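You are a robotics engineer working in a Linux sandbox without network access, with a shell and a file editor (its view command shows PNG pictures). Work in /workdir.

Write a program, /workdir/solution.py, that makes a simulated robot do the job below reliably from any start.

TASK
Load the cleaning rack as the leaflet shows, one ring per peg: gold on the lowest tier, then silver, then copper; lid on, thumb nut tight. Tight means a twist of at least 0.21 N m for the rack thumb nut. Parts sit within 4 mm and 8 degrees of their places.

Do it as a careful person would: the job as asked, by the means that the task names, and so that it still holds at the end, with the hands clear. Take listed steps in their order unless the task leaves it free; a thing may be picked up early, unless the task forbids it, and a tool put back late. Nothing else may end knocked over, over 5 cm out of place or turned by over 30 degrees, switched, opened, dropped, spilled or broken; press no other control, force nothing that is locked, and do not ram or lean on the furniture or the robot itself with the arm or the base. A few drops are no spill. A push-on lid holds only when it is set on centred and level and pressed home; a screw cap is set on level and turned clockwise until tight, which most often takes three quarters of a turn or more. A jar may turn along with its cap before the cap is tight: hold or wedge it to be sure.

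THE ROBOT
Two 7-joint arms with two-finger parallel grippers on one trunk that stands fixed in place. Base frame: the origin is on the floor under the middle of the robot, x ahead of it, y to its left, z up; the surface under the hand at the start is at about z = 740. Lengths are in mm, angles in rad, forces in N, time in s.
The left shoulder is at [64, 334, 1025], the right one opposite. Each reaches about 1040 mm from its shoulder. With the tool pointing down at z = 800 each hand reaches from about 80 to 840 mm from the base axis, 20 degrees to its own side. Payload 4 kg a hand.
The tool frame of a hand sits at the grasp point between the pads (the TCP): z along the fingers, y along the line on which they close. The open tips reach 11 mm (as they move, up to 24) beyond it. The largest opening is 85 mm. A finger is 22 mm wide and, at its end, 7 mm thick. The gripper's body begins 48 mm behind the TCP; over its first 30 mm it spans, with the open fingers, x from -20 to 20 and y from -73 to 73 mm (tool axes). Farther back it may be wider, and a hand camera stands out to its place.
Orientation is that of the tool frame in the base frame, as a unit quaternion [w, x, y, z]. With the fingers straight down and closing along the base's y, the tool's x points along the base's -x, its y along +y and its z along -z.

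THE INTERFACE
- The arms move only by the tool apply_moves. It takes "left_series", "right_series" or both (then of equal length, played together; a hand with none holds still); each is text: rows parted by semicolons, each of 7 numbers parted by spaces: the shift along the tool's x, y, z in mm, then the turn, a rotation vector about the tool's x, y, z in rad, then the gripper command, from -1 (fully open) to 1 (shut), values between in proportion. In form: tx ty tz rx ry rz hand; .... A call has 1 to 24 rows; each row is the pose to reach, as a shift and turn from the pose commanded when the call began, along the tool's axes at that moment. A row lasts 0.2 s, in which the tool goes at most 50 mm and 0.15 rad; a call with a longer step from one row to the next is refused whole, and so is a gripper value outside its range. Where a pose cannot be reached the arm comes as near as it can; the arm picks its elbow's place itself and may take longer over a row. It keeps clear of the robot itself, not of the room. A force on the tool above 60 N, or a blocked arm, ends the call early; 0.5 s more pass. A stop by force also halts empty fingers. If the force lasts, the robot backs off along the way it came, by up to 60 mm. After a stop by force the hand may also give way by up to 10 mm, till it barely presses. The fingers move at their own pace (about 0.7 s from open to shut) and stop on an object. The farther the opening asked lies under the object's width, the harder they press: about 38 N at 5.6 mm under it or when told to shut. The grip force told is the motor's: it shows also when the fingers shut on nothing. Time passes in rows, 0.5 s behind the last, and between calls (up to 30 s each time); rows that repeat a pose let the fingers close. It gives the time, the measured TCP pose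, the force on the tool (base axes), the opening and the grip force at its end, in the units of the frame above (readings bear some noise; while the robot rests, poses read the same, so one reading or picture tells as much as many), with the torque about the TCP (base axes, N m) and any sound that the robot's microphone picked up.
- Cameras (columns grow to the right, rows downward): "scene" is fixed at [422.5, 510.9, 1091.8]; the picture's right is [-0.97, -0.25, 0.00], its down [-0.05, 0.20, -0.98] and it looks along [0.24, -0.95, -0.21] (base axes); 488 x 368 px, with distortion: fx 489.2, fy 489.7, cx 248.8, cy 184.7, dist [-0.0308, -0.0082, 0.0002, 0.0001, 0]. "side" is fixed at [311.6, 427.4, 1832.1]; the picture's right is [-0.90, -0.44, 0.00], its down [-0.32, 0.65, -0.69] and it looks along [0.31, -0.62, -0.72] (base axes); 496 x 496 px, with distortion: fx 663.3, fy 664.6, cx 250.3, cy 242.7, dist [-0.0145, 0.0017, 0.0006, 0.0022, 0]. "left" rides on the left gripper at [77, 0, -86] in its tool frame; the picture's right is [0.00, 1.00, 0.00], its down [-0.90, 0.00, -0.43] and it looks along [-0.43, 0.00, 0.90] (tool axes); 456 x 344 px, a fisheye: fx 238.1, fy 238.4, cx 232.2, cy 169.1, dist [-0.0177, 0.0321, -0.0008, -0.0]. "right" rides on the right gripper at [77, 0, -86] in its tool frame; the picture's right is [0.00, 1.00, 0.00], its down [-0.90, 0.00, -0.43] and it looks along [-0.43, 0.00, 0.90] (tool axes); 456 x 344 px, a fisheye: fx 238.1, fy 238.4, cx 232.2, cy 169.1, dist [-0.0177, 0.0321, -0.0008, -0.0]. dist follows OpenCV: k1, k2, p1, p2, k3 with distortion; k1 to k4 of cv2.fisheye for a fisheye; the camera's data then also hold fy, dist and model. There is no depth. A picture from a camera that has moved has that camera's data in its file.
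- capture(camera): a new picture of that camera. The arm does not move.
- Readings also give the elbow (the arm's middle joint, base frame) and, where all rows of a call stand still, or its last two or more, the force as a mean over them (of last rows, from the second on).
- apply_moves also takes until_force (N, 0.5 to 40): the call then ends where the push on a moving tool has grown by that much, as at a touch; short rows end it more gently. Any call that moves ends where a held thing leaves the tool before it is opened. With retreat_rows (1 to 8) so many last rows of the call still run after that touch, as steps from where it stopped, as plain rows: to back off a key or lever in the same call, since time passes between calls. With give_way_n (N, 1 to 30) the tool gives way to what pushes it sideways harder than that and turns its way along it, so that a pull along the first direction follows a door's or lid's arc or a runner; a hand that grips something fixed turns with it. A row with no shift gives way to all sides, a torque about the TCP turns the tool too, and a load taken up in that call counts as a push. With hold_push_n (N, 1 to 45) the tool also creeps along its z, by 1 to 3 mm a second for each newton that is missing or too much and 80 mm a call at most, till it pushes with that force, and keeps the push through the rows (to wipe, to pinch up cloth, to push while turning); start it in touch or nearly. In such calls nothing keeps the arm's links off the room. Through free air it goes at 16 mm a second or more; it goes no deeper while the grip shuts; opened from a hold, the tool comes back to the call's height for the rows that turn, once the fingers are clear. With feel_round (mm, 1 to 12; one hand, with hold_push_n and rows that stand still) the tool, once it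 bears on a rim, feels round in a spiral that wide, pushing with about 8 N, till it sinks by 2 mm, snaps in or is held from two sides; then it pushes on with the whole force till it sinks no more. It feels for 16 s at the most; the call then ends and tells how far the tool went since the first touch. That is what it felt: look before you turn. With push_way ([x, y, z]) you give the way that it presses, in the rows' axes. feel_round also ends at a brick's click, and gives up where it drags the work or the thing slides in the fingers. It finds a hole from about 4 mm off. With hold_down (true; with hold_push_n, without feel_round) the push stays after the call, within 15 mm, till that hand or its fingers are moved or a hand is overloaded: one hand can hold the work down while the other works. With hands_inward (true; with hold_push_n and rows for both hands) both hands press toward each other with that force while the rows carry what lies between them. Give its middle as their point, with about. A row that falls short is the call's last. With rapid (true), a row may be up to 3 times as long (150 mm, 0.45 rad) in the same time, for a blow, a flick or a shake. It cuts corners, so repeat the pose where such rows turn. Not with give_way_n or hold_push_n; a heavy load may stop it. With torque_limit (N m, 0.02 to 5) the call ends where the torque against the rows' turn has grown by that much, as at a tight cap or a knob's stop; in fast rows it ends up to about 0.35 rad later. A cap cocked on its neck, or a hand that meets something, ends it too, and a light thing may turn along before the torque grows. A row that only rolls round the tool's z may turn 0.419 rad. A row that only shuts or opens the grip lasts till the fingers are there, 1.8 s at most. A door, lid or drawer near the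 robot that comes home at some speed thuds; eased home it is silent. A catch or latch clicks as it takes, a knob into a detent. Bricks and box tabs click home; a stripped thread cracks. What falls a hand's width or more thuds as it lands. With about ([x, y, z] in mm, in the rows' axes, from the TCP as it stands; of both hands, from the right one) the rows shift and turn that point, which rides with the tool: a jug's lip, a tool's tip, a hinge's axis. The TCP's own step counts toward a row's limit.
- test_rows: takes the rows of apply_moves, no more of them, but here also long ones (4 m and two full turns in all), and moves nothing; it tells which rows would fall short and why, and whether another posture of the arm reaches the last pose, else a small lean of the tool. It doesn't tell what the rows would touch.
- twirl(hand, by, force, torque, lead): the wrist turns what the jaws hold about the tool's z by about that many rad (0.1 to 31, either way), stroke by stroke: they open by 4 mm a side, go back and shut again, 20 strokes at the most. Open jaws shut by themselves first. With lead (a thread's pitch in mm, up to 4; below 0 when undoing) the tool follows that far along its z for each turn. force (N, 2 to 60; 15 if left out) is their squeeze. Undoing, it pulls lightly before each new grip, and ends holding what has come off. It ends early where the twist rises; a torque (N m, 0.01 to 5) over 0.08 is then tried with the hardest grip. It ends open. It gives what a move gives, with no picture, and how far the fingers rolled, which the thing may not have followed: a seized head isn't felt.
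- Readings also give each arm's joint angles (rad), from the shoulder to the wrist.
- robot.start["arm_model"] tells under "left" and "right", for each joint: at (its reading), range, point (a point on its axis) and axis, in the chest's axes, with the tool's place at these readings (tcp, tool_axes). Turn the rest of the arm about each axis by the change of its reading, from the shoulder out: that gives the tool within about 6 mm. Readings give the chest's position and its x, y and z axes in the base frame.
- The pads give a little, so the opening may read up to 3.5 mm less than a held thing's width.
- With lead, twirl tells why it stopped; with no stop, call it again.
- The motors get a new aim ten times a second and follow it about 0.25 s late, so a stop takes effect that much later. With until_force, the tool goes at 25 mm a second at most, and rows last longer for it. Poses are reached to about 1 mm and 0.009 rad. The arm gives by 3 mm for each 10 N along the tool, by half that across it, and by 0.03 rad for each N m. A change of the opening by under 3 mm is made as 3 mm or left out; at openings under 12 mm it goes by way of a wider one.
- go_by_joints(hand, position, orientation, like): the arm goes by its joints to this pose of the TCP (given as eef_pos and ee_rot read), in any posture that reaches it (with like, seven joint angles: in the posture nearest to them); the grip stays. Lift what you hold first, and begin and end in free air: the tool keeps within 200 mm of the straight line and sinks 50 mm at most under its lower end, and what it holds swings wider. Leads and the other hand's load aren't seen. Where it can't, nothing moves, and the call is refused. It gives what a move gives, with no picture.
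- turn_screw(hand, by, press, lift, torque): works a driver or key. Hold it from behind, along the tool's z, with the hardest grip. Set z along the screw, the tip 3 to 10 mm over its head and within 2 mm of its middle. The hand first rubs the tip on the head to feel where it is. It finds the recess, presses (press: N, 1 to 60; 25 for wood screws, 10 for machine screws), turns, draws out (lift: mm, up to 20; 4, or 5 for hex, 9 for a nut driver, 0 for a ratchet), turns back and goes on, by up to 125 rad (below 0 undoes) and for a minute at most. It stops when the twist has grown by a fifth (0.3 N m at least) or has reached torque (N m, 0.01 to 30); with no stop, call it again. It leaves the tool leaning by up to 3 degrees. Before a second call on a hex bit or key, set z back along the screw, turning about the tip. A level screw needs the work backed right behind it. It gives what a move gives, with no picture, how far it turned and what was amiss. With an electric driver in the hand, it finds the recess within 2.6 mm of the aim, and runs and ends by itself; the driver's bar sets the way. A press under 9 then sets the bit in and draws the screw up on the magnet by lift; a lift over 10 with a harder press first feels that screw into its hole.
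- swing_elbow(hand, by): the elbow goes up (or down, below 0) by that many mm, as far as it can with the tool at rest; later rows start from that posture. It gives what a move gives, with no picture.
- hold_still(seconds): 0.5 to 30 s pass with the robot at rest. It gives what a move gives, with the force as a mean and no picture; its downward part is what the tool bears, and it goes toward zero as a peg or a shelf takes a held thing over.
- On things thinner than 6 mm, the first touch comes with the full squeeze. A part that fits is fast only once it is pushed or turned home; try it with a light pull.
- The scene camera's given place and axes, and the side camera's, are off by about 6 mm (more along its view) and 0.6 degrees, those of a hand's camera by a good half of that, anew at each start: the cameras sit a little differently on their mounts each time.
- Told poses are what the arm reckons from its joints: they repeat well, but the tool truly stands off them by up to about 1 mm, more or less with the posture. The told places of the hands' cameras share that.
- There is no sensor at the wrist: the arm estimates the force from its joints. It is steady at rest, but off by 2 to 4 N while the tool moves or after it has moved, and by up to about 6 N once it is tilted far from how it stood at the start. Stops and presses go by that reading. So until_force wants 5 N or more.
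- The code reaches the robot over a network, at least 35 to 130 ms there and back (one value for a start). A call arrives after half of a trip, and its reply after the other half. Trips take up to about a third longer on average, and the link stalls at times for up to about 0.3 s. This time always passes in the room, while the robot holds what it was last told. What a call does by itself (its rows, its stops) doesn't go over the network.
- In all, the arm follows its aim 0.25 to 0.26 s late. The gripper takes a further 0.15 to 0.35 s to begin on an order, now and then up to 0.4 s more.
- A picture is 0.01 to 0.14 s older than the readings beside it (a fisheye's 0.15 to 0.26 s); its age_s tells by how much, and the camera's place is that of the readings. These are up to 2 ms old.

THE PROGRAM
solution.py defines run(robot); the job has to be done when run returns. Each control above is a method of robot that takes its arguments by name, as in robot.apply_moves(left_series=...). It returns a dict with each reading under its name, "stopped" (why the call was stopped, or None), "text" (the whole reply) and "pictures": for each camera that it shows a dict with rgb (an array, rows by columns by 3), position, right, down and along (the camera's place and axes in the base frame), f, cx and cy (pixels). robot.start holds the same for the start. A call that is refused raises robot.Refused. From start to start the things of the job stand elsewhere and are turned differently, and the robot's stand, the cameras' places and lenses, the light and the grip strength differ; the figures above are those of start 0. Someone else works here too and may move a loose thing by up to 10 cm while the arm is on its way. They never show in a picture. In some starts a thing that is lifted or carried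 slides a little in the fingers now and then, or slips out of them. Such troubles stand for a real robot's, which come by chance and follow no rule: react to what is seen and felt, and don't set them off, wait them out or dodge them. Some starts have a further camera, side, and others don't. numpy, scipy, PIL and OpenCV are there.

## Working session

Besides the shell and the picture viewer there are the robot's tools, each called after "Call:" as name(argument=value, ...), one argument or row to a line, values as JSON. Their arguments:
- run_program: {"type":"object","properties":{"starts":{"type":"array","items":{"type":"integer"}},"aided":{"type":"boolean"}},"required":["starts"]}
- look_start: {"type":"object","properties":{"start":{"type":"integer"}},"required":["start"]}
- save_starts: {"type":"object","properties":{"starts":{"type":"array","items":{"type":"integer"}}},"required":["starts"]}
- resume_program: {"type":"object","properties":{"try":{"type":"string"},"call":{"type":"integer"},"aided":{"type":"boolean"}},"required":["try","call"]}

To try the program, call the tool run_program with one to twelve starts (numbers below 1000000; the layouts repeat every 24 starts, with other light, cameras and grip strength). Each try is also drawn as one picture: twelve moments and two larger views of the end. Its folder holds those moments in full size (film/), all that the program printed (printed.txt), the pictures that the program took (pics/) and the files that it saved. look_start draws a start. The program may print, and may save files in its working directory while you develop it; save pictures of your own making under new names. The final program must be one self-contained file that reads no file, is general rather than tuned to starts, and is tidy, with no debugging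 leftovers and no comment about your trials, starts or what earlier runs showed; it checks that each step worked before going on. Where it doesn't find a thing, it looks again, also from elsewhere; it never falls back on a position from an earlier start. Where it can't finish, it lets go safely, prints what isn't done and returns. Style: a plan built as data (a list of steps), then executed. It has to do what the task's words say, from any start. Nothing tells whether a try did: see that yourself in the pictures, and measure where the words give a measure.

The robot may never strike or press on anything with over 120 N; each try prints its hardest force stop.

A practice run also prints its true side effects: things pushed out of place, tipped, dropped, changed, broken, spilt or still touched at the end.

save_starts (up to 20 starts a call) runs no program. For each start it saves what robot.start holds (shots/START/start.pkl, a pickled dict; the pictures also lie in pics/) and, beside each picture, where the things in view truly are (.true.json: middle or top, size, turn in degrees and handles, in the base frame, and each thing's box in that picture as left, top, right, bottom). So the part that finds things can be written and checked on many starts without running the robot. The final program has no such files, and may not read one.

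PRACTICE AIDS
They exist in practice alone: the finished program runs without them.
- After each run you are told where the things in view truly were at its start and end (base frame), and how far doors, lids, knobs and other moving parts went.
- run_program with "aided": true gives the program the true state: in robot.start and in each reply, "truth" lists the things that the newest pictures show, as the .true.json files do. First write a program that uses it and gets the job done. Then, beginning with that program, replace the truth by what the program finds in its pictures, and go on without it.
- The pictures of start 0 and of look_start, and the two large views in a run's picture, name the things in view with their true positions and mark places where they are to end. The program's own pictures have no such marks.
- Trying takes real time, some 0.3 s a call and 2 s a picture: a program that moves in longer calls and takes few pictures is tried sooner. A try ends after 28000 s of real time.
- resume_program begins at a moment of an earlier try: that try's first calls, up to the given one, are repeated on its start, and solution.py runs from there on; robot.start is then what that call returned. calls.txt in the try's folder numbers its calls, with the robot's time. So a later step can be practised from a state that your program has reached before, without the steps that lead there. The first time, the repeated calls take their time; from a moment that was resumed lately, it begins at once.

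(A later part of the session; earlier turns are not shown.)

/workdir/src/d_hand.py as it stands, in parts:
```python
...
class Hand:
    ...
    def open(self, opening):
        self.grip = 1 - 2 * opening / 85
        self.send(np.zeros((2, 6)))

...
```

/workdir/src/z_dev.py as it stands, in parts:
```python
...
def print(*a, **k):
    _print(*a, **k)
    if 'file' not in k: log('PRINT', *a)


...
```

```bash
cd /workdir; cp versions_final_b.py solution.py; cut -c1-200 runs/068_start429511/out.txt
```

```text
    0 #0 == probe
    0 #1 YAW start rel 32.00 lid 24.00 stand -102.00 (678.00, -357.00, 807.00)
  870 #34 P 0 idle 0.010 twist 0.023 n 24 fz -0.1 sank 0.30 turned 85.76 grip 30.10
  872 #36 YAW after rel -17.00 lid -9.00 stand -133.00 (676.00, -360.00, 807.00)
  900 #69 P 0 idle -0.045 twist 0.102 n 24 fz 0.4 sank 0.30 turned 85.94 grip 30.10
  901 #71 YAW after rel -27.00 lid -66.00 stand 170.00 (678.00, -361.00, 807.00)
  930 #104 P 0 idle -0.033 twist 0.058 n 24 fz -1.6 sank 0.30 turned 85.90 grip 30.10
  932 #106 YAW after rel -27.00 lid -132.00 stand 103.00 (677.00, -365.00, 807.00)
  961 #140 P 2 idle -0.040 twist 0.181 n 24 fz 1.9 sank 2.30 turned 85.34 grip 30.10
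  963 #142 YAW after rel -29.00 lid -176.00 stand 59.00 (673.00, -363.00, 807.00)
  992 #176 P 4 idle -0.133 twist 0.088 n 24 fz 3.8 sank 4.60 turned 85.38 grip 30.10
  994 #178 YAW after rel -31.00 lid 135.00 stand 11.00 (678.00, -355.00, 807.00)
 1022 #210 P 6 idle -0.017 twist 0.202 n 22 fz 5.3 sank 8.20 turned 79.58 grip 30.40
 1023 #212 YAW after rel -33.00 lid 135.00 stand 10.00 (678.00, -355.00, 807.00)
 1042 #231 P 8 idle -0.067 twist 0.163 n 9 fz 7.1 sank 5.80 turned 42.41 grip 30.10
 1043 #233 YAW after rel -34.00 lid 133.00 stand 9.00 (678.00, -356.00, 807.00)
 1070 #266 P 0 idle -0.063 twist 0.009 n 24 fz -0.4 sank 0.10 turned 85.90 grip 29.60
 1072 #268 YAW after rel -34.00 lid 52.00 stand -72.00 (676.00, -355.00, 807.00)
 1072 #268 PRINT The rack is loaded and the nut took 0.00 N m.
 1072 #268 END looks 9 cpu 0.76
```

```bash
cd /workdir; cat > /tmp/ph.py <<'E'
import re,sys,numpy as np,collections
for r in sys.argv[1:]:
    rows=[];idle=[]
    for l in open('runs/'+r+'/moves.txt'):
        h=float(re.search(r' h (\S+)',l).group(1)); mz=float(re.search(r'mz (\S+)',l).group(1)); z=float(re.search(r'\[(.*?)\]',l).group(1).split()[2]); w=float(re.search(r' w (\S+)',l).group(1)); t=float(l.split()[0])
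        if l.split()[2] not in('stroke','tighten'): continue
        rows.append((t,h,mz,z,w,'hold_push' in l))
        if 'hold_push' not in l and w>40: idle.append(mz)
    t0={'065':851,'066':876}[r[:3]]
    B=collections.defaultdict(list)
    for k in range(2,len(rows)-1):
        t,h,mz,z,w,p=rows[k]
        if not(p and rows[k-1][5] and t>t0): continue
        # phase from the nearest earlier opening that differs
        j=k-1
        while rows[j][5] and abs(rows[j][4]-w)<0.15: j-=1
        lab='flat' if w<29.85 else 'corner' if w>30.25 else ('climbing' if rows[j][4]<w else 'falling') if rows[j][5] else None
        if lab: B[lab].append(mz)
    print(r,'idle %.3f +- %.3f'%(np.mean(idle),np.std(idle)/np.sqrt(len(idle))))
    for k,v in B.items(): print('  %-9s n %3d  %.3f +- %.3f'%(k,len(v),np.mean(v)-np.mean(idle),np.std(v)/np.sqrt(len(v))))
E
python3 /tmp/ph.py 065_start429511 066_start216003
```

```text
065_start429511 idle 0.022 +- 0.014
  falling   n  28  0.181 +- 0.015
  flat      n  11  0.209 +- 0.013
  climbing  n  29  0.227 +- 0.015
  corner    n  40  0.197 +- 0.009
066_start216003 idle 0.030 +- 0.011
  corner    n  11  0.164 +- 0.026
  falling   n  10  0.184 +- 0.026
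  flat      n   4  0.247 +- 0.034
  climbing  n  12  0.269 +- 0.020
```

```bash
cd /workdir && cmp solution.py versions_final_b.py && echo same && wc -l solution.py && cat src/f_job.py
```

```text
same
1135 solution.py


class Job:
    def __init__(self, robot):
        self.robot, self.hand = robot, Hand(robot)
        self.loose, self.posts, self.surveys = [], [], 0
        self.rack, self.rod, self.layers, self.free_pegs, self.nut_on = None, None, 0, [], False
        self.load = None  # the part in the hand, with its place in tool axes and its turn from the heading
        self.turn_below, self.turns, self.tightness, self.attempt = 0.0, 0.0, 0.0, 0

    # Looking

    def remaining(self, name):
        tiers = min(self.layers, 3)
        used = {'tier': tiers, 'lid': self.layers - tiers, 'nut': self.nut_on, 'ring': 3 * tiers - len(self.free_pegs)}
        return KINDS[name].count - used[name] - (self.load is not None and self.load.kind == name)

    def survey(self):
        """Finds the rack and the loose parts, from other viewpoints each time."""
        shift, swing = 35 * spoke(137.0 * self.surveys), 20 * np.sin(2.0 * self.surveys)
        self.surveys += 1
        racks, seen = [], {name: [] for name in KINDS if self.remaining(name) > 0}
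        for x, y in ((540, -560), (700, -560), (700, -380), (700, -200), (540, -200), (540, -380)):
            eye = np.array([x, y, 0]) + shift
            view = self.hand.look_from(eye, radial(eye) + swing, 25)
            ahead = eye + 70 * spoke(radial(eye) + swing)
            if not view.mount.any():
                self.gauge(view, ahead)
            racks += spot_rack(view, ahead, 210, self.layers)
            for name in seen:
                seen[name] += KINDS[name].spot(view, at(ahead, KINDS[name].floors[0]), 210)
        lids = merge(seen.get('lid', []))[:1]
        racks = [rack for rack in merge(racks) if all(apart(rack.place, lid.place) > 40 for lid in lids)]
        if not racks:
            raise Setback('the rack is not in sight')
        self.rack = racks[0]
        self.loose, heights = [], np.linspace(TABLE, seat(self.layers), 5)
        for name, parts in seen.items():
            beside = [part for part in parts if min(apart(part.at_height(z), self.rack.place) for z in heights) > BASE_RADIUS]
            self.loose += merge(beside)[:self.remaining(name) + self.attempt]
        if self.layers == 0:
            self.posts = posts_under([part.place for part in self.loose if part.kind == 'ring'][:KINDS['ring'].count])

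    def gauge(self, view, centre):
        """Finds how far along its view the camera sits, from the apparent size of a tier."""
        tier = clearest([tier for z in range(-20, 21, 5) for tier in spot_tiers(view, at(centre, TABLE + z), 160)], 0.5)
        if tier is not None:
            self.hand.mount = np.array([0, 0, tier.place[2] + tier.higher - TABLE, 0, 0, 0])
            view.remount(self.hand.mount)

    def calibrate(self):
        """Finds how the camera sits on the hand from several views of one tier."""
        tier = max((part for part in self.loose if part.kind == 'tier'), default=None,
                   key=lambda part: min(apart(part.place, self.rack.place), 250) - abs(apart(part.place, SHOULDER) - 620) / 4)
        if tier is None:
            raise Setback('no tier is in sight')
        sightings = []
        for swing, lean, height in ((0, 25, 310), (0, LEAN, 185), (55, 30, 190), (0, 15, 200), (-55, 30, 190)):
            view = self.hand.look_from(tier.place, radial(tier.place) + swing, lean, TABLE + height)
            seen = self.sight(view, tier, 20)
            if seen is None:
                raise Setback('the tier is not where it was')
            rim = seen.place + PLATE / 2 * UP
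            sightings.append((view, view.pixel(rim), view.grain(rim)))

        def misses(x):
            return np.concatenate([(view.remount(x[:6]).pixel(at(x[6:], rim[2])) - pixel) * grain / 0.25
                                   for view, pixel, grain in sightings] + [(x[:6] - self.hand.mount) / spread])

        spread = [3, 3, 3, 0.006, 0.006, 0.006]
        fit = least_squares(misses, np.r_[self.hand.mount, rim[:2]], x_scale=[1, 1, 1, 0.01, 0.01, 0.01, 1, 1])
        if np.abs(fit.fun[:-6]).max() > 3:
            raise Setback('the views of the tier disagree')
        self.hand.mount = fit.x[:6]

    def is_stray(self, part):
        """Whether the part has fallen onto the rack."""
        return apart(part.place, self.rack.place) < BASE_RADIUS

    def floors(self, part):
        return (self.rack.place[2] + PLATE,) if self.is_stray(part) else KINDS[part.kind].floors

    def sight(self, view, part, reach):
        spot = KINDS[part.kind].spot
        return clearest([seen for z in self.floors(part) for seen in spot(view, at(part.place, z), reach)], 0.18)

    def inspect(self, heading=None):
        """Looks straight down on the rack and notes where it stands and what it holds."""
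        for _ in range(3):
            near = self.rack.place
            view = self.hand.look_from(near, radial(near) if heading is None else heading, 12)
            tops = ((layers, clearest(spot_rack(view, near, 20, layers), least))
                    for layers, least in ((4, 0.45), (3, 0.35), (2, 0.35), (1, 0.35), (0, 0.25)))
            layers, top = next(((layers, top) for layers, top in tops if top), (None, None))
            if top is None:
                raise Setback('the rack is not where it was')
            self.rack, self.layers = top, layers
            if apart(near, top.place) < 5:
                break
        tips = [tip.place for tip in discs(view, view.rgb, 'rod', at(top.place, ROD_TOP), -1, 2, [ROD_RADIUS])
                if tip.score > 0.3 and apart(tip.place, top.place) < 1.3]
        nut = clearest([nut for z in (0, THREAD_LENGTH) for nut in spot_nuts(view, at(top.place, seat(4) + z), 4)], 0.35)
        self.nut_on = layers == 4 and nut is not None
        self.rod = nut.place if self.nut_on else tips[0] if tips else top.place
        self.free_pegs, self.loose = [], [part for part in self.loose if not self.is_stray(part)]
        if top.kind == 'tier':
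            plate = top.place + PLATE * UP
            self.free_pegs = [peg for peg in self.pegs() if blueness(
                view, peg + (PLATE + RING_HEIGHT) * UP, 9.3, 10.7, 50) > 0.55 * blueness(view, plate, 12, 42)]
            if self.free_pegs:
                self.loose += [ring for ring in spot_rings(view, plate, TIER_RADIUS - 3) if ring.score > 0.25
                               and min(apart(ring.place, peg) for peg in self.pegs()) > 7]

    def top_in(self, view):
        """The rack's top layer as a close view shows it."""
        top = clearest(spot_rack(view, self.rack.place, 6, self.layers), 0.25)
        if top is None:
            raise Setback('the rack is not where it was')
        return top

    def pegs(self):
        return list(self.rack.place + PEG_ORBIT * spoke(self.rack.turn + np.array([0, 120, 240])))

    # Planning

    def others(self):
        """What stands round the rack, as upright cylinders (middle, radius, top)."""
        parts = [(part.place, KINDS[part.kind].radius, part.place[2] + KINDS[part.kind].height) for part in self.loose]
        return parts + [(post, *step) for post, step in product(self.posts, POST_STEPS)]

    def obstacles(self, part, rack):
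        """What the hand has to keep clear of when it takes the part, with the rack at that place."""
        rod, top = (rack, ROD_RADIUS, ROD_TOP), seat(self.layers)
        if self.is_stray(part):
            return [rod, (rack, HUB_RADIUS, top)] + [(peg, HUB_RADIUS - 1, peg[2] + PEG_HEIGHT) for peg in self.pegs()]
        return [rod, (rack, BASE_RADIUS, top)] + [thing for thing in self.others() if 12 < apart(thing[0], part.place) < 120]

    def best_grasp(self, part, cost=lambda heading: 0.0, rack=None, least_gap=3, sides=(0,)):
        """The grasp with which the hand gets at the part most freely, or None."""
        things, rated = self.obstacles(part, self.rack.place if rack is None else rack), []
        for swing, side in product(range(-75, 76, 5), sides):
            grasp = grasp_for(part.kind, radial(part.place) + swing, side)
            place, axes = grasp.pose(part.place)
            if within_reach(place, axes) and within_reach(at(place, CRUISE), axes):
                gap = min(clearance(place, axes, grasp.width + spread, things) for spread in (0, grasp.spread))
                if gap > least_gap:
                    ease = min(gap, 18) - (swing / 30 - 1.5 * np.sin(2 * self.attempt)) ** 2 - cost(grasp.heading)
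                    rated.append((ease, grasp))
        return max(rated, key=lambda pair: pair[0])[1] if rated else None

    def grasp_to_fetch(self, part):
        """A grasp that leaves little to turn over the rack; as a last resort, a ring is taken by its wall."""
        ahead = radial(self.rack.place)
        grasp = self.best_grasp(part, lambda heading: ((self.heading_for(part.turn - heading, part.kind) - ahead) / 30) ** 2)
        if grasp is None and part.kind == 'ring' and (self.is_stray(part) or self.attempt > 3):
            return self.best_grasp(part, least_gap=1.5 - self.attempt / 2, sides=(-1, 1))
        return grasp

    def free_spots(self, near, radius, things):
        """Places on the mat with that much room round them, the nearest first."""
        spots = level_grid(at(near, TABLE), 240, 5).reshape(-1, 3)
        free = (spots[:, :2] > [570, -560]).all(1) & (spots[:, :2] < [820, -160]).all(1)
        for middle, size, _ in things + [(post, 38, 0) for post in self.posts]:
            free &= np.linalg.norm((spots - middle)[:, :2], axis=1) > radius + size
        return sorted(spots[free], key=lambda spot: apart(spot, near))

    def suits(self, place, part, margin=0):
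        """Whether an upright hand reaches a rack at that place, and the rack does not shield the part."""
        return apart(place, SHOULDER) < UPRIGHT_REACH - margin and (
            part is None or self.best_grasp(part, rack=place, least_gap=4 + margin) is not None)

    def heading_for(self, turn_in_hand, name):
        """Heading over the rack that lines a tier's pegs, or the lid's holes, up with the pegs below."""
        ahead = radial(self.rack.place)
        aim = self.rack.turn if self.layers else ahead
        return ahead + {'tier': wrap(aim - turn_in_hand - ahead, 120), 'lid': wrap(aim - turn_in_hand - ahead, 60)}.get(name, 0)

    def swing_to(self, point):
        """Heading that faces the rod across the point, counted from straight ahead."""
        return wrap(bearing(self.rack.place - point) - radial(self.rack.place))

    def nearest_peg(self):
        if not self.free_pegs:
            raise Setback('no peg is free')
        return min(map(self.swing_to, self.free_pegs), key=abs)

    # Handling

    def pinch(self, point, grasp, leeway=0.0):
        """Takes hold at the point, or within the leeway above it; gives how much higher the fingers touched down."""
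        hand, (place, axes), higher = self.hand, grasp.pose(point), 0.0
        hand.open(grasp.width + grasp.spread)
        if hand.miss(at(place, hand.place[2]), axes) > 15:
            hand.travel(place + 20 * UP, axes)
        if not hand.lower(hand.place[2] - place[2], 5, 10, place - hand.place):
            higher = hand.place[2] - place[2]
            if higher > leeway:
                raise Setback('the fingers met something')
            hand.go((hand.place + UP, axes))
        before = hand.place
        hand.open(0)
        if abs(hand.opening - grasp.width) > 2:
            raise Setback('the grip missed')
        if apart(hand.place, before) > 3 + self.attempt:
            raise Setback('a finger caught on something')
        return higher

    def let_go(self, spread=14):
        self.hand.open(min(self.hand.opening + spread, 85))
        self.load = None
        self.hand.rise()

    def is_real(self, part):
        """Looks at a part from afar again; a doubtful one has to show where its lines of sight cross."""
        ahead = radial(part.place)
        seen = self.sight(self.hand.look_from(part.place - 70 * spoke(ahead), ahead, 25), part, 20)
        if part.score < 0.5:
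            if seen is None or min(apart(seen.at_height(z), part.at_height(z)) for z in self.floors(part)) > 6:
                return False
        elif seen is None:
            raise Setback(f'the {part.kind} is not where it was')
        part.place = seen.place
        return True

    def pinpoint(self, part, grasp):
        """Looks at a loose part from just above it with the hand open; tells whether it is there."""
        hand, floors = self.hand, self.floors(part)
        hand.grip = 1 - 2 * (KINDS[part.kind].width + 14) / 85
        if not self.is_stray(part) and not self.is_real(part):
            return False
        hand.travel(*replace(grasp, aside=0.0).pose(at(part.place, floors[0] + 34)))
        seen = self.sight(hand.look(), part, 10)
        if seen is None:
            return False
        z = seen.place[2] + seen.higher
        z = floors[0] if -3.5 < z - floors[0] < 5 else max(z - PAD_HEIGHT, min(floors))  # if unsure, feel for the floor
        part.place, part.turn, part.metal = seen.at_height(z), seen.turn, seen.metal
        return True

    def fetch(self, name, metal=None):
        """Picks up a loose part, unless the hand holds one well; a ring held by its wall or its faces is taken anew."""
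        hand = self.hand
        if self.load is not None:
            if (self.load.kind, self.load.metal) == (name, metal) and hand.opening > KINDS[name].width - 4:
                return
            self.put_down()

        def rank(part):
            among_equals = apart(part.place, self.rack.place) if name == 'tier' else -part.score
            return not self.is_stray(part), part.metal != metal, among_equals

        for part in sorted((part for part in self.loose if part.kind == name), key=rank):
            grasp = self.grasp_to_fetch(part)
            if grasp is not None and self.pinpoint(part, grasp) and part.metal == metal:
                higher = self.pinch(part.place, grasp, PAD_HEIGHT + 5)
                underside = part.place + max(higher + min(grasp.height, 0), 0) * UP
                self.loose.remove(part)
                self.load = replace(part, place=hand.axes.T @ (underside - hand.place), turn=part.turn - grasp.heading)
                hand.rise()
                return self.fetch(name, metal)
        if self.attempt > 1:
            self.make_room(name, metal)
        raise Setback(f'no {metal or "loose"} {name} can be taken')

    def make_room(self, name, metal=None):
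        """Carries the rack by its rod to the nearest place that suits the work with such a part."""
        part = clearest(part for part in self.loose if (part.kind, part.metal) == (name, metal) and not self.is_stray(part))
        if self.suits(self.rod, part):
            return
        hand, spots = self.hand, self.free_spots(self.rod, BASE_RADIUS + 2, self.others())
        spot = next((spot for spot in spots if apart(spot, self.rod) < 130 and self.suits(spot, part, 5)), None)
        if spot is None:
            raise Setback('there is no room for the rack')
        self.pinch(at(self.rod, seat(4) + 2), Grasp(radial(self.rod), 2 * ROD_RADIUS))
        lifted = hand.place + 14 * UP
        hand.follow((lifted, hand.axes), (lifted, hand.axes), (lifted + at(spot - self.rod, 0), hand.axes), step=5)
        hand.lower(15, 2, 7)
        self.let_go()
        self.rack.place = at(spot, self.rack.place[2])
        self.inspect()
        if not self.suits(self.rod, part):
            raise Setback('the rack did not come along')

    def underside(self):
        return self.hand.place + self.hand.axes @ self.load.place

    def regard(self):
        """Looks at the load and notes how it sits in the fingers now; a ring is too small to show its height."""
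        hand, view, name = self.hand, self.hand.look(), self.load.kind
        slides = (0,) if name == 'ring' else (0, 6, 12, -6)
        seen = clearest([seen for slide in slides for seen in KINDS[name].spot(view, self.underside() - slide * UP, 8)], 0.18)
        if seen is None:
            self.put_down()
            raise Setback(f'the {name} sits badly in the fingers')
        z, expected = seen.place[2] + seen.higher, self.underside()[2]
        place = seen.at_height(expected if name == 'ring' or abs(z - expected) < 2.5 else z)
        self.load.place, self.load.turn = hand.axes.T @ (place - hand.place), seen.turn - bearing(hand.axes[:, 0])
        return view

    def carry(self, point, heading):
        """Brings the middle of the load's underside to the point, and looks."""
        axes = attitude(heading, LEAN)
        self.hand.travel(point - axes @ self.load.place, axes)
        return self.regard()

    def put_down(self):
        """Sets the load down on a free spot."""
        hand, things = self.hand, self.others() + [(self.rack.place, BASE_RADIUS, ROD_TOP)]
        near = self.rack.place - 150 * spoke(radial(self.rack.place))
        for spot in self.free_spots(near, max(KINDS[self.load.kind].radius, 30) + 12, things)[::5]:
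            part = replace(self.load, place=spot, score=1.0)
            grasp = self.best_grasp(part)
            if grasp is not None:
                axes = attitude(grasp.heading, LEAN)
                hand.travel(spot + 35 * UP - axes @ self.load.place, axes)
                hand.lower(38, 4, 7)
                if part.kind == 'ring' and abs(hand.opening - RING_HEIGHT) < 1.5:
                    part.place = self.topple()
                self.loose.append(replace(part, turn=part.turn + grasp.heading))
                return self.let_go(8)
        raise Setback('there is no room to put the part down')

    def topple(self):
        """Pushes over a ring that stands on its edge between the fingers; gives where it comes to lie."""
        hand, foot = self.hand, at(self.underside(), TABLE)
        hand.open(40)
        raised, aside = hand.place + 10 * UP, hand.axes[:, 1]
        hand.go((raised, hand.axes), (raised + 26 * aside, hand.axes), step=3)
        return foot + (RING_RADIUS + RING_HEIGHT / 2) * aside

    def thread(self, rest, is_home):
        """Lowers the load over the rod toward that height, and feels for the rod until the load is home."""
        hand, name = self.hand, self.load.kind
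        self.inspect(self.heading_for(self.load.turn, name))
        self.turn_below = self.rack.turn
        for _ in range(3):
            heading = self.heading_for(self.load.turn, name)
            self.carry(at(self.rod, CRUISE + (attitude(0, LEAN) @ self.load.place)[2]), heading)
            if abs(wrap(self.heading_for(self.load.turn, name) - heading, 60)) < 2.5:
                break
        hand.lower(self.underside()[2] - ROD_TOP - 5, 5, 10, self.rod - self.underside())
        for misses in range(4):
            if misses:
                hand.send(np.zeros((2, 6)), hold_push_n=PRESS, feel_round=3, push_way=(hand.axes.T @ -UP).tolist())
            for goal, step in ((max(ROD_TOP - 18, rest - 4), 1.2), (rest - 4, 5)):
                height = self.underside()[2]
                if height > max(rest + 4, goal + 2) and not hand.lower(height - goal, step, 7):
                    break
            if is_home():
                return
        raise Setback(f'the {name} does not go down the rod')

    def rests_on_stack(self):
        if abs(self.underside()[2] - seat(self.layers)) > 2.5:
            self.regard()
        return self.underside()[2] <= seat(self.layers) + 4

    def bites(self):
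        """Turns the nut a little under a light push; tells whether the thread then holds it against a light pull."""
        hand = self.hand
        start, down = (hand.place, hand.axes), hand.axes.T @ -UP
        angles = np.pad(np.linspace(0, 2 * np.pi * FIRST_TURN, 16), (4, 1), 'edge')
        hand.send([[0, 0, 0, *angle * down] for angle in angles],
                  hold_push_n=PRESS, push_way=down.tolist(), about=self.load.place.tolist())
        lifted = hand.place + 6 * UP, hand.axes
        for _ in range(2):  # the first lift may only take the push off
            hand.follow(lifted, lifted, step=1.5)
        if hand.weight > RACK_WEIGHT / 2:
            hand.lower(8, 1, 7)
            return True
        hand.go((at(start[0], hand.place[2]), start[1]))
        return False

    def recover(self):
        """Frees the hand and takes stock again, first of the rack, as a part may have slid down the rod."""
        hand = self.hand
        if self.load is None or hand.opening < 1:
            self.let_go(10)
        hand.rise()
        hand.unwind()
        if self.rack is not None:
            with suppress(Setback):
                self.inspect()
        self.survey()

    # Steps

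    def make_ready(self):
        start = pose_of(self.robot.start, 'left')
        rows = [[*start[1].T @ (place - start[0]), 0, 0, 0, -1] for place, _ in line(start, (LEFT_HOME, start[1]), 40)]
        self.robot.apply_moves(left_series=series(rows))
        self.hand.unwind()

    def stack(self, layers):
        self.fetch('lid' if layers == 4 else 'tier')
        self.thread(seat(layers - 1), self.rests_on_stack)
        self.layers += 1
        self.let_go(16)

    def has_layers(self, layers):
        self.inspect()
        return self.layers == layers

    def turn_top(self, angle):
        """Turns the top layer on the rod by its hub, which is sighted from close by so as not to drag the rack."""
        if self.load is not None:
            self.put_down()
        hand, headings = self.hand, radial(self.rack.place) + np.linspace(-angle / 2, angle / 2, 21)
        grasp = Grasp(headings[0], 2 * HUB_RADIUS, KINDS[self.rack.kind].grip + 2)
        hand.open(grasp.width + grasp.spread)
        hand.travel(*grasp.pose(self.rack.place + 20 * UP))
        hub = self.top_in(hand.look()).place
        self.pinch(hub, grasp)
        grip = hand.axes.T @ (at(hub, hand.place[2]) - hand.place)
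        path = [(at(hub, hand.place[2] + 1.5) - attitude(h, LEAN) @ grip, attitude(h, LEAN)) for h in headings]
        hand.go(*path, (path[-1][0] - 1.5 * UP, path[-1][1]))
        self.let_go()
        self.inspect()

    def misalignment(self):
        """How far the top layer has to turn to be in line with the tier under it."""
        return wrap(self.turn_below - self.rack.turn, 120 if self.rack.kind == 'tier' else 60) if self.layers > 1 else 0.0

    def line_up(self):
        for _ in range(2):
            if abs(self.misalignment()) > 3:
                self.turn_top(self.misalignment())

    def is_in_line(self):
        return abs(self.misalignment()) < 6

    def bring_forward(self, swing):
        """Turns the top tier by a third if the hand would have to swing round that far."""
        if abs(swing) > 75:
            self.turn_top(-120 * np.sign(swing))

    def load_peg(self, metal, _):
        stray = clearest(filter(self.is_stray, self.loose))
        if stray is None or self.grasp_to_fetch(stray) is None:
            self.bring_forward(self.nearest_peg() if stray is None else self.swing_to(stray.place))
        self.fetch('ring', metal)
        self.inspect()
        if abs(self.nearest_peg()) > 80:
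            self.put_down()
            raise Setback('no free peg is within reach')
        heading = radial(self.rack.place) + self.nearest_peg()
        tier = self.top_in(self.carry(self.rack.place - PEG_ORBIT * spoke(heading) + (PLATE + 28) * UP, heading))
        peg = tier.place + PEG_ORBIT * spoke(heading + 180 + wrap(tier.turn - heading - 180, 120))
        self.hand.lower(23, 3, 7, peg - self.underside())
        if self.underside()[2] > tier.place[2] + PEG_HEIGHT - 6:
            raise Setback('the ring does not go down the peg')
        self.let_go(9)

    def has_rings(self, _, count):
        self.inspect()
        return 3 - len(self.free_pegs) >= count

    def start_nut(self):
        if self.load is None:
            self.make_room('nut')
        self.fetch('nut')
        self.thread(seat(4) + THREAD_LENGTH, self.bites)
        self.turns = FIRST_TURN
        self.let_go(16)

    def has_nut(self):
        self.inspect()
        return self.nut_on

    def stroke(self, idle):
        """Turns the gripped nut till the wrist runs out, the fingers slip or the twist stays high; gives that twist."""
        hand, floor, twists = self.hand, self.hand.place[2] - 7, [0.0] * 5
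        hand.send(np.zeros((4, 6)), hold_push_n=PRESS)
        while hand.joints[6] > -2.2 and hand.place[2] > floor and np.mean(twists[-5:]) < 1.5 * TIGHT:
            free_run = min(2 * np.pi * (THREAD_LENGTH / PITCH - 0.4 - self.turns), hand.joints[6] + 2.3, 4.5)
            angle = 0.035 if np.mean(twists[-2:]) > 0.6 * TIGHT else max(free_run, 0.17)
            hand.roll(angle, hold_push_n=PRESS)
            if hand.stopped:
                raise Setback(hand.stopped)
            self.turns += angle / (2 * np.pi)
            twists.append(hand.twist - idle)
        return np.mean(twists[-5:])

    def tighten(self):
        """Screws the nut down in strokes, pressing on it so that the rack does not turn along.

        The twist is taken twice: against the idle hand, and as its drop when the fingers open."""
        hand, height, idle = self.hand, seat(4) + 28, []
        hand.open(45)
        hand.travel(at(self.rod, height), attitude(radial(self.rod), 0))
        for _ in range(14):
            idle.append(hand.twist)
            hand.roll(hand.joints[6] - 2.3, height - hand.place[2], 0.4)
            hand.open(0)
            idle.append(hand.twist)
            if abs(hand.opening - 2 * NUT_RADIUS) > 3:
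                raise Setback('the grip missed the nut')
            twist, held = self.stroke(np.mean(idle)), hand.twist
            hand.open(45)
            self.tightness = max(self.tightness, min(twist, held - hand.twist))
            if self.tightness >= SURELY_TIGHT:
                break
        hand.rise()

    def is_tight(self):
        return self.has_nut() and self.tightness >= (TIGHT if self.attempt > 1 else SURELY_TIGHT)

    def withdraw(self):
        if self.load is not None:
            self.put_down()
        self.let_go()
        self.hand.travel(HOME, attitude(0, 25))
```

```bash
cd /workdir && ls; ls -d */0[56]* 2>/dev/null | tail -50; cat src/g_plan.py; cat src/a_head.py
```

```text
__pycache__
pics
runs
shots
solution.py
src
start0
tools
versions_final_a.py
versions_final_b.py
view
runs/052_start893127
runs/053_start73114
runs/054_start73114
runs/055_start73114
runs/056_start893127
runs/057_start893127
runs/058_start112370
runs/058_start205931
runs/058_start298452
runs/058_start377009
runs/058_start41863
runs/058_start455222
runs/058_start530647
runs/058_start611980
runs/058_start702453
runs/058_start788126
runs/058_start893127
runs/058_start944301
runs/059_start205931
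runs/060_start205931
runs/061_start205931
runs/062_start233113
runs/062_start280499
runs/062_start383632
runs/062_start397500
runs/062_start418392
runs/062_start450829
runs/062_start505507
runs/062_start601646
runs/062_start617381
runs/062_start834700
runs/062_start935873
runs/062_start962634
runs/063_start418392
runs/064_start209062
runs/064_start216003
runs/064_start223343
runs/064_start234034
runs/064_start245288
runs/064_start253053
runs/064_start410762
runs/064_start429511
runs/064_start613278
runs/064_start784359
runs/064_start943377
runs/064_start976964
runs/065_start429511
runs/066_start216003
runs/067_start429511
runs/068_start429511


@dataclass(frozen=True)
class Step:
    goal: str
    act: object
    done: object = None
    details: tuple = ()


PLAN = [
    Step('hands ready', Job.make_ready),
    Step('parts found', Job.survey),
    Step('camera calibrated', Job.calibrate),
    Step('parts located', Job.survey),
    *(step for layers, metal in enumerate(('gold', 'silver', 'copper'), 1) for step in (
        Step(f'tier {layers} on the rod', Job.stack, Job.has_layers, (layers,)),
        *(Step(f'{metal} ring {count} on its peg', Job.load_peg, Job.has_rings, (metal, count)) for count in (1, 2, 3)),
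        Step(f'tier {layers} in line', Job.line_up, Job.is_in_line))),
    Step('lid on', Job.stack, Job.has_layers, (4,)),
    Step('lid in line', Job.line_up, Job.is_in_line),
    Step('thumb nut on the rod', Job.start_nut, Job.has_nut),
    Step('thumb nut tight', Job.tighten, Job.is_tight),
]
ATTEMPTS = 8


def carry_out(job, step):
    for job.attempt in range(ATTEMPTS):
        try:
            if job.attempt:
                job.recover()
                if step.done and step.done(job, *step.details):
                    return True
            step.act(job, *step.details)
            if step.done is None or step.done(job, *step.details):
                return True
            raise Setback('the check failed')
        except (Setback, job.robot.Refused) as trouble:
            print(f'{step.goal}: not yet ({trouble})')
    return False


def run(robot):
    job = Job(robot)
    undone = list(PLAN)
    while undone and carry_out(job, undone[0]):
        undone.pop(0)
    try:
        job.withdraw()
    except (Setback, robot.Refused) as trouble:
        print(f'The hand could not withdraw: {trouble}')
    if undone:
        print('Not done: ' + ', '.join(step.goal for step in undone))
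    else:
        print(f'The rack is loaded and the nut took {job.tightness:.2f} N m.')
"""Loads the ring cleaning rack with the right hand, guided by that hand's camera.

Three peg tiers go down the rod, each with three rings (gold, silver, copper), then the lid and the thumb nut.
The steps are listed in PLAN; each is checked, and tried again after a fresh look round if it did not work.
Lengths are in mm in the base frame; headings, bearings and leans are in degrees.
"""
from contextlib import suppress
from dataclasses import dataclass, replace
from itertools import product

import cv2
import numpy as np
from scipy.optimize import least_squares
from scipy.spatial.transform import Rotation

TABLE = 740.0
TIER_RADIUS, TIER_HEIGHT, PLATE = 45.8, 31.0, 3.0
HUB_RADIUS, PEG_ORBIT, PEG_HEIGHT = 8.0, 31.0, 22.5
LID_HEIGHT = 17.0
BASE_RADIUS, BASE_HEIGHT, ROD_RADIUS, ROD_HEIGHT = 48.0, 12.0, 3.5, 134.0
NUT_RADIUS, NUT_HEIGHT = 14.6, 18.0
RING_RADIUS, RING_BORE, RING_HEIGHT, RING_FACE = 11.0, 8.9, 8.0, (9.5, 10.5)
PAD_HEIGHT, POST_HEIGHT = 8.0, 16.0
POST_STEPS = [(10.0, TABLE + POST_HEIGHT), (6.5, TABLE + POST_HEIGHT + RING_HEIGHT)]  # radius and top of shoulder and pin
TIER_HOLES = [(r, s * a + 120 * k) for r, a in ((27.0, 38.0), (40.0, 32.0)) for s in (-1, 1) for k in range(3)]
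LID_HOLES = [(22.0, 60 * k) for k in range(6)] + [(38.0, 15 + 30 * k) for k in range(12)]
ROD_TOP = TABLE + ROD_HEIGHT
THREAD_LENGTH, PITCH, FIRST_TURN = 7.4, 1.25, 1 / 6
TIGHT, SURELY_TIGHT = 0.21, 0.26
PRESS, RACK_WEIGHT = 8.0, 9.0
BLUE = 0.2  # log of blue over red, above which a thing counts as blue

UP = np.array([0.0, 0.0, 1.0])
CAMERA = np.array([77.0, 0.0, -86.0])
SHOULDER, WRIST, UPRIGHT_REACH = np.array([62.0, -334.0, 1025.0]), 310.0, 686.0
HOME, LEFT_HOME = np.array([580.0, -350.0, 1000.0]), np.array([370.0, 280.0, 1030.0])
BENCH = np.array([[495.0, -760.0], [900.0, -20.0]])
CRUISE = ROD_TOP + 71
LEAN = 40.0  # the hand then stays clear of the rod, and its camera looks straight down between the fingers


def turn(vector):
    return Rotation.from_rotvec(vector).as_matrix()


def turn_between(a, b):
    """Rotation vector, in a's axes, that takes attitude a to attitude b."""
    return Rotation.from_matrix(a.T @ b).as_rotvec()


def attitude(heading, lean):
    """Fingers lean from straight down toward the heading, with the camera on top (degrees)."""
    return turn(np.radians(heading) * UP) @ turn([0, -np.radians(lean), 0]) @ np.diag([1.0, -1.0, -1.0])


def spoke(degrees):
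    a = np.radians(degrees)
    return np.stack([np.cos(a), np.sin(a), np.zeros_like(a)], -1)


def bearing(vector):
    return np.degrees(np.arctan2(vector[1], vector[0]))


def wrap(angle, period=360.0):
    return (angle + period / 2) % period - period / 2


def at(point, z):
    return np.array([point[0], point[1], z], float)


def apart(a, b):
    return float(np.hypot(a[0] - b[0], a[1] - b[1]))


def tip_reach(opening):
    """How far the fingertips stand beyond the TCP."""
    return np.sqrt(57.15 ** 2 - (opening / 2 - 5) ** 2) - 32.6
```

```bash
cd /workdir && ls src; cat src/e_*.py; cat src/z_dev.py
```

```text
a_head.py
b_view.py
c_spot.py
d_hand.py
e_bench.py
f_job.py
g_plan.py
z_dev.py


@dataclass(frozen=True)
class Kind:
    spot: object
    count: int
    radius: float
    height: float
    floors: tuple  # heights at which its underside may lie, the usual one first
    grip: float  # height of the fingertips above its underside
    width: float  # thickness at the grip


KINDS = {
    'tier': Kind(spot_tiers, 3, TIER_RADIUS, TIER_HEIGHT, (TABLE,), 14.0, 2 * HUB_RADIUS),
    'lid': Kind(spot_lids, 1, TIER_RADIUS, LID_HEIGHT, (TABLE,), 5.0, 2 * HUB_RADIUS),
    'nut': Kind(spot_nuts, 1, NUT_RADIUS, NUT_HEIGHT, (TABLE, TABLE + PAD_HEIGHT), 3.0, 2 * NUT_RADIUS),
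    'ring': Kind(spot_rings, 9, RING_RADIUS, RING_HEIGHT, (TABLE + POST_HEIGHT, TABLE + PAD_HEIGHT, TABLE),
                 -3.5, 2 * RING_RADIUS),
}


@dataclass(frozen=True)
class Grasp:
    heading: float
    width: float
    height: float = 0.0  # of the fingertips above the point taken
    aside: float = 0.0  # how far to the left of that point they close
    spread: float = 14.0  # how much wider they come down

    def pose(self, point):
        axes = attitude(self.heading, LEAN)
        return point + self.height * UP + self.aside * spoke(self.heading + 90) - axes @ lowest_corner(self.width), axes


def grasp_for(name, heading, side=0):
    """Across the part, or by a ring's wall on that side."""
    if side:
        return Grasp(heading, RING_RADIUS - RING_BORE, 3.0, side * (RING_RADIUS + RING_BORE) / 2, 7.0)
    return Grasp(heading, KINDS[name].width, KINDS[name].grip)


def seat(layers):
    """Height at which the next part rests on a rack with so many layers."""
    return TABLE + BASE_HEIGHT + TIER_HEIGHT * min(layers, 3) + LID_HEIGHT * (layers == 4)


def spot_rack(view, centre, reach, layers):
    """Sightings of the uppermost layer of a rack with so many layers."""
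    spot = (spot_stands, spot_tiers, spot_tiers, spot_tiers, spot_lids)[layers]
    return spot(view, at(centre, seat(layers - 1) if layers else TABLE), reach)


def clearest(sightings, least=0.0):
    return max((part for part in sightings if part.score > least), key=lambda part: part.score, default=None)


def posts_under(rings):
    """The pad's three by three posts if the rings show that grid, though one may lie beside its post."""
    if len(rings) == 9:
        xs, ys = (np.median(np.sort(values).reshape(3, 3), 1) for values in np.array(rings).T[:2])
        grid = [np.array([x, y, TABLE]) for x, y in product(xs, ys)]
        if sum(apart(post, ring) < 6 for post, ring in product(grid, rings)) >= 7:
            return grid
    return rings


def merge(sightings):
    """One part for each cluster of sightings on the bench, the surest first."""
    clusters = []
    for part in sorted(sightings, key=lambda part: -part.score):
        if (part.place[:2] > BENCH[0]).all() and (part.place[:2] < BENCH[1]).all():
            home = next((cluster for cluster in clusters if apart(cluster[0].place, part.place) < 16), None)
            clusters.append([part]) if home is None else home.append(part)
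    parts = [replace(cluster[0], score=np.linalg.norm([part.score for part in cluster[:3]])) for cluster in clusters]
    return sorted((part for part in parts if part.score > 0.22), key=lambda part: -part.score)


import sys, pickle, functools, traceback, time
np.set_printoptions(precision=1, suppress=True, linewidth=220)
DEV = dict(truth=[], clock=0.0, calls=0, depth=0, job=None, looks=0)
DROP = {}
RNG = np.random.default_rng()
KEYS = ('stand', 'tier', 'lid', 'nut', 'ring')


def _fmt(x):
    if isinstance(x, Part):
        t = _near(x)
        e = '' if t is None else ' e%s' % (x.place - at(t['centre'], t['foot_top_z'][0]))
        return '%s%s %.2f h%.1f t%.0f%s' % (x.metal or x.kind, x.place, x.score, x.higher, x.turn, e)
    if isinstance(x, (float, np.floating)): return '%.2f' % x
    if isinstance(x, (list, tuple)): return '(' + ', '.join(map(_fmt, x)) + ')'
    if isinstance(x, View): return 'v'
    if callable(x): return 'f'
    return str(x)


def _near(p):
    T = [t for t in DEV['truth'] if p.kind in t['name'] and any(k in t['name'] for k in ('rack', 'peg tier', 'plain'))]
    t = min(T, key=lambda t: np.linalg.norm(at(t['centre'], t['foot_top_z'][0]) - p.place), default=None)
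    return t if t and apart(t['centre'], p.place) < 25 else None


def log(*a):
    with open('out.txt', 'a') as f:
        print('%5.0f #%d' % (DEV['clock'], DEV['calls']), ' ' * DEV['depth'] + ' '.join(map(_fmt, a)), file=f)


class Proxy:
    def __init__(s, robot):
        s._r = robot; s.start = robot.start; s.Refused = robot.Refused; s.known = {}

    def __getattr__(s, name):
        def call(**kw):
            try:
                j = DEV['job']
                if j is None or j.load is None: DEV['fate'] = None
                elif DEV.get('fate') is None: DEV['fate'] = RNG.uniform(0, 50) if RNG.random() < DROP.get(j.load.kind, 0) else 1e9
                rows = kw.get('right_series', '').split(';')
                moving = name == 'apply_moves' and j.load is not None and any(float(x) for x in rows[-1].split()[:6]) and float(rows[-1].split()[6]) > 0.99
                if moving and DEV['fate'] < len(rows):
                    k = int(DEV['fate']) + 1; w = j.hand.opening
                    s._r.apply_moves(right_series=';'.join(rows[:k]))
                    s._r.apply_moves(right_series='0 0 0 0 0 0 %.3f' % (1 - 2 * (w + 5) / 85))
                    r = dict(s._r.apply_moves(right_series='0 0 0 0 0 0 1; 0 0 0 0 0 0 1')); r['stopped'] = 'INJECTED drop'; DEV['fate'] = 1e9
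                    DEV['calls'] += 2; log('DROP', j.load.kind, 'at', pose_of(r, 'right')[0] + pose_of(r, 'right')[1] @ j.load.place - at(j.rack.place, 740), DEV.get('tag'))
                else:
                    if moving: DEV['fate'] -= len(rows)
                    r = getattr(s._r, name)(**kw)
            except s._r.Refused as e:
                log('REFUSED', name, str(e)[:300]); raise
            DEV['calls'] += 1; DEV['clock'] = r.get('clock', DEV['clock'])
            if name == 'capture':
                DEV['truth'] = r.get('truth') or []
                h = DEV['job'].hand; pic = dict(r['pictures']['right']); pic['rgb'] = cv2.imencode('.png', pic['rgb'])[1]
                with open('looks.pkl', 'ab') as f:
                    pickle.dump(dict(tag=DEV.get('tag'), pic=pic, p=h.place, R=h.axes, w=h.opening, truth=DEV['truth'], mount=h.mount, call=DEV['calls']), f)
                DEV['looks'] += 1
            else:
                extra = [l[:200] for l in r['text'].split('\n') if l and not l.startswith(('left', 'right_', 'chest', 'clock', 'right joints', 'truth'))]
                p, R = pose_of(r, 'right')
                with open('moves.txt', 'a') as f:
                    print('%6.1f #%d' % (r['clock'], DEV['calls']), DEV.get('tag'), 'n', kw.get('right_series', '').count(';') + 1, p, 'h %.0f l %.0f' % (wrap(bearing(R[:, 0]) - radial(p)), np.degrees(np.arccos(min(1, -R[2, 2])))),
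                          'q', np.degrees(r['right_joint angles']).round().astype(int), 'f', np.array(r['right_contact_force']), 'mz', r['right_moment'][2], 'w', r['right_gripper_width'], r['right_gripper_force'],
                          {k: v for k, v in kw.items() if 'series' not in k and k not in ('push_way', 'like', 'position', 'orientation')} or '', r['stopped'] or '', extra or '', file=f)
                if (r['stopped'] and 'until_force' not in kw) or [l for l in extra if not l.startswith('stopped')]:
                    log('NOTE', r['stopped'] or '', str(extra)[:300])
            return r
        return call


def _trace(cls, name, after=None, show=True):
    fn = getattr(cls, name)

    @functools.wraps(fn)
    def wrapped(self, *a, **k):
        old = DEV.get('tag'); DEV['tag'] = name if cls is Job and name not in ('sight',) else old
        DEV['depth'] += 1
        try:
            r = fn(self, *a, **k)
        finally:
            DEV['depth'] -= 1; DEV['tag'] = old
        if show: log(name, *(after(self, r, *a) if after else (*a, '->', r)))
        return r
    setattr(cls, name, wrapped)


def _rod(j):
    t = [t for t in DEV['truth'] if 'rack stand' in t['name']]
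    return (j.rod - t[0]['centre'])[:2] if t else ''


def _rackstate(j):
    return [(t['name'].split()[-2 if 'ring' in t['name'] else -1], t['foot_top_z'][0], t['yaw'], t['tilt']) for t in DEV['truth'] if apart(t['centre'], j.rack.place) < 40][-4:]


_trace(Job, 'survey', lambda j, r: ('rack', j.rack, [(p.metal or p.kind, int(p.place[0]), int(p.place[1]), round(float(p.score), 1)) for p in j.loose]))
_trace(Job, 'calibrate', lambda j, r: (j.hand.mount[:3], 1000 * j.hand.mount[3:]))
_trace(Job, 'sight', lambda j, r, *a: (r,))
_trace(Job, 'inspect', lambda j, r, *a: ('L', j.layers, j.rack, 'rod', (j.rod - j.rack.place)[:2], 'e', _rod(j), 'free', len(j.free_pegs), 'nut', j.nut_on, *[('STRAY', p) for p in j.loose if j.is_stray(p)]))
_trace(Job, 'pinpoint', lambda j, r, p, g: (r, p, 'swing', wrap(g.heading - radial(p.place)), 'wall' * bool(g.aside)))
_trace(Job, 'regard', lambda j, r, *a: (replace(j.load, place=j.underside()), 'hold', j.load.place, 'tilt', (_near(replace(j.load, place=j.underside())) or {}).get('tilt')))
_trace(Job, 'pinch', lambda j, r, *a: (j.hand.opening, 'touched %.1f' % r if r else ''))
_trace(Hand, 'lower', lambda h, r, d, *a: (np.array(a[2])[:2] if a[2:] else '', d, r, 'z', h.place[2]))
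for _n in ('put_down', 'recover', 'turn_top', 'make_room', 'thread'): _trace(Job, _n, lambda j, r, *a: ())
for _n in ('stack', 'load_peg', 'start_nut', 'make_ready', 'withdraw', 'line_up'): _trace(Job, _n, show=False)
_trace(Job, 'bites', lambda j, r: (r, 'z', j.hand.place[2]))
_trace(Hand, 'unwind', lambda h, r: (np.degrees(h.joints).round(),))
_trace(Job, 'tighten', lambda j, r: ('turns', j.turns, 'tightness', j.tightness))
PLAN = [replace(s, act=getattr(Job, s.act.__name__)) for s in PLAN]
_carry_out, _run, _print, _init = carry_out, run, print, Job.__init__


def _newinit(self, robot):
    _init(self, robot); DEV['job'] = self
    if RESUME: RESUME(self)


Job.__init__ = _newinit


def carry_out(job, step):
    log('==', step.goal)
    with open('states.pkl', 'ab') as f:
        pickle.dump((step.goal, DEV['calls'], {k: ([vars(p) for p in v] if k == 'loose' else vars(v) if isinstance(v, Part) else v) for k, v in vars(job).items() if k not in ('robot', 'hand')}, job.hand.mount, job.hand.grip), f)
    return _carry_out(job, step)


def print(*a, **k):
    _print(*a, **k)
    if 'file' not in k: log('PRINT', *a)


def run(robot):
    t = time.process_time()
    try:
        _run(Proxy(robot))
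    except Exception:
        log('CRASH', traceback.format_exc()); raise
    log('END looks', DEV['looks'], 'cpu', time.process_time() - t)


RESUME = None


def _plant(job, metal, r, a):
    job.bring_forward(job.nearest_peg()); job.fetch('ring', metal); job.inspect()
    swing = job.nearest_peg(); heading = radial(job.rack.place) + swing + a
    h = radial(job.rack.place) + np.clip(swing + a, -60, 60)
    job.carry(job.rack.place - r * spoke(heading) + (PLATE + 50) * UP, h)
    job.hand.lower(42, 3, 5)
    job.let_go(6)
    job.survey(); job.inspect()


def _shove(self, x, y):
    self.inspect(); hand = self.hand; spot = np.array([x, y, 0.])
    self.pinch(at(self.rod, seat(4) + 2), Grasp(radial(self.rod), 2 * ROD_RADIUS))
    lifted = hand.place + 14 * UP
    hand.follow((lifted, hand.axes), (lifted, hand.axes), (lifted + at(spot - self.rod, 0), hand.axes), step=5)
    hand.lower(15, 2, 7); self.let_go(); self.survey()


def _hide(job):
    job.fetch('ring', 'gold'); hand = job.hand; axes = attitude(10, LEAN)
    hand.travel(np.array([772., -412., 775.]) - axes @ job.load.place, axes); hand.lower(38, 4, 7); job.let_go(8)
    _shove(job, 700, -402); job.inspect()
```

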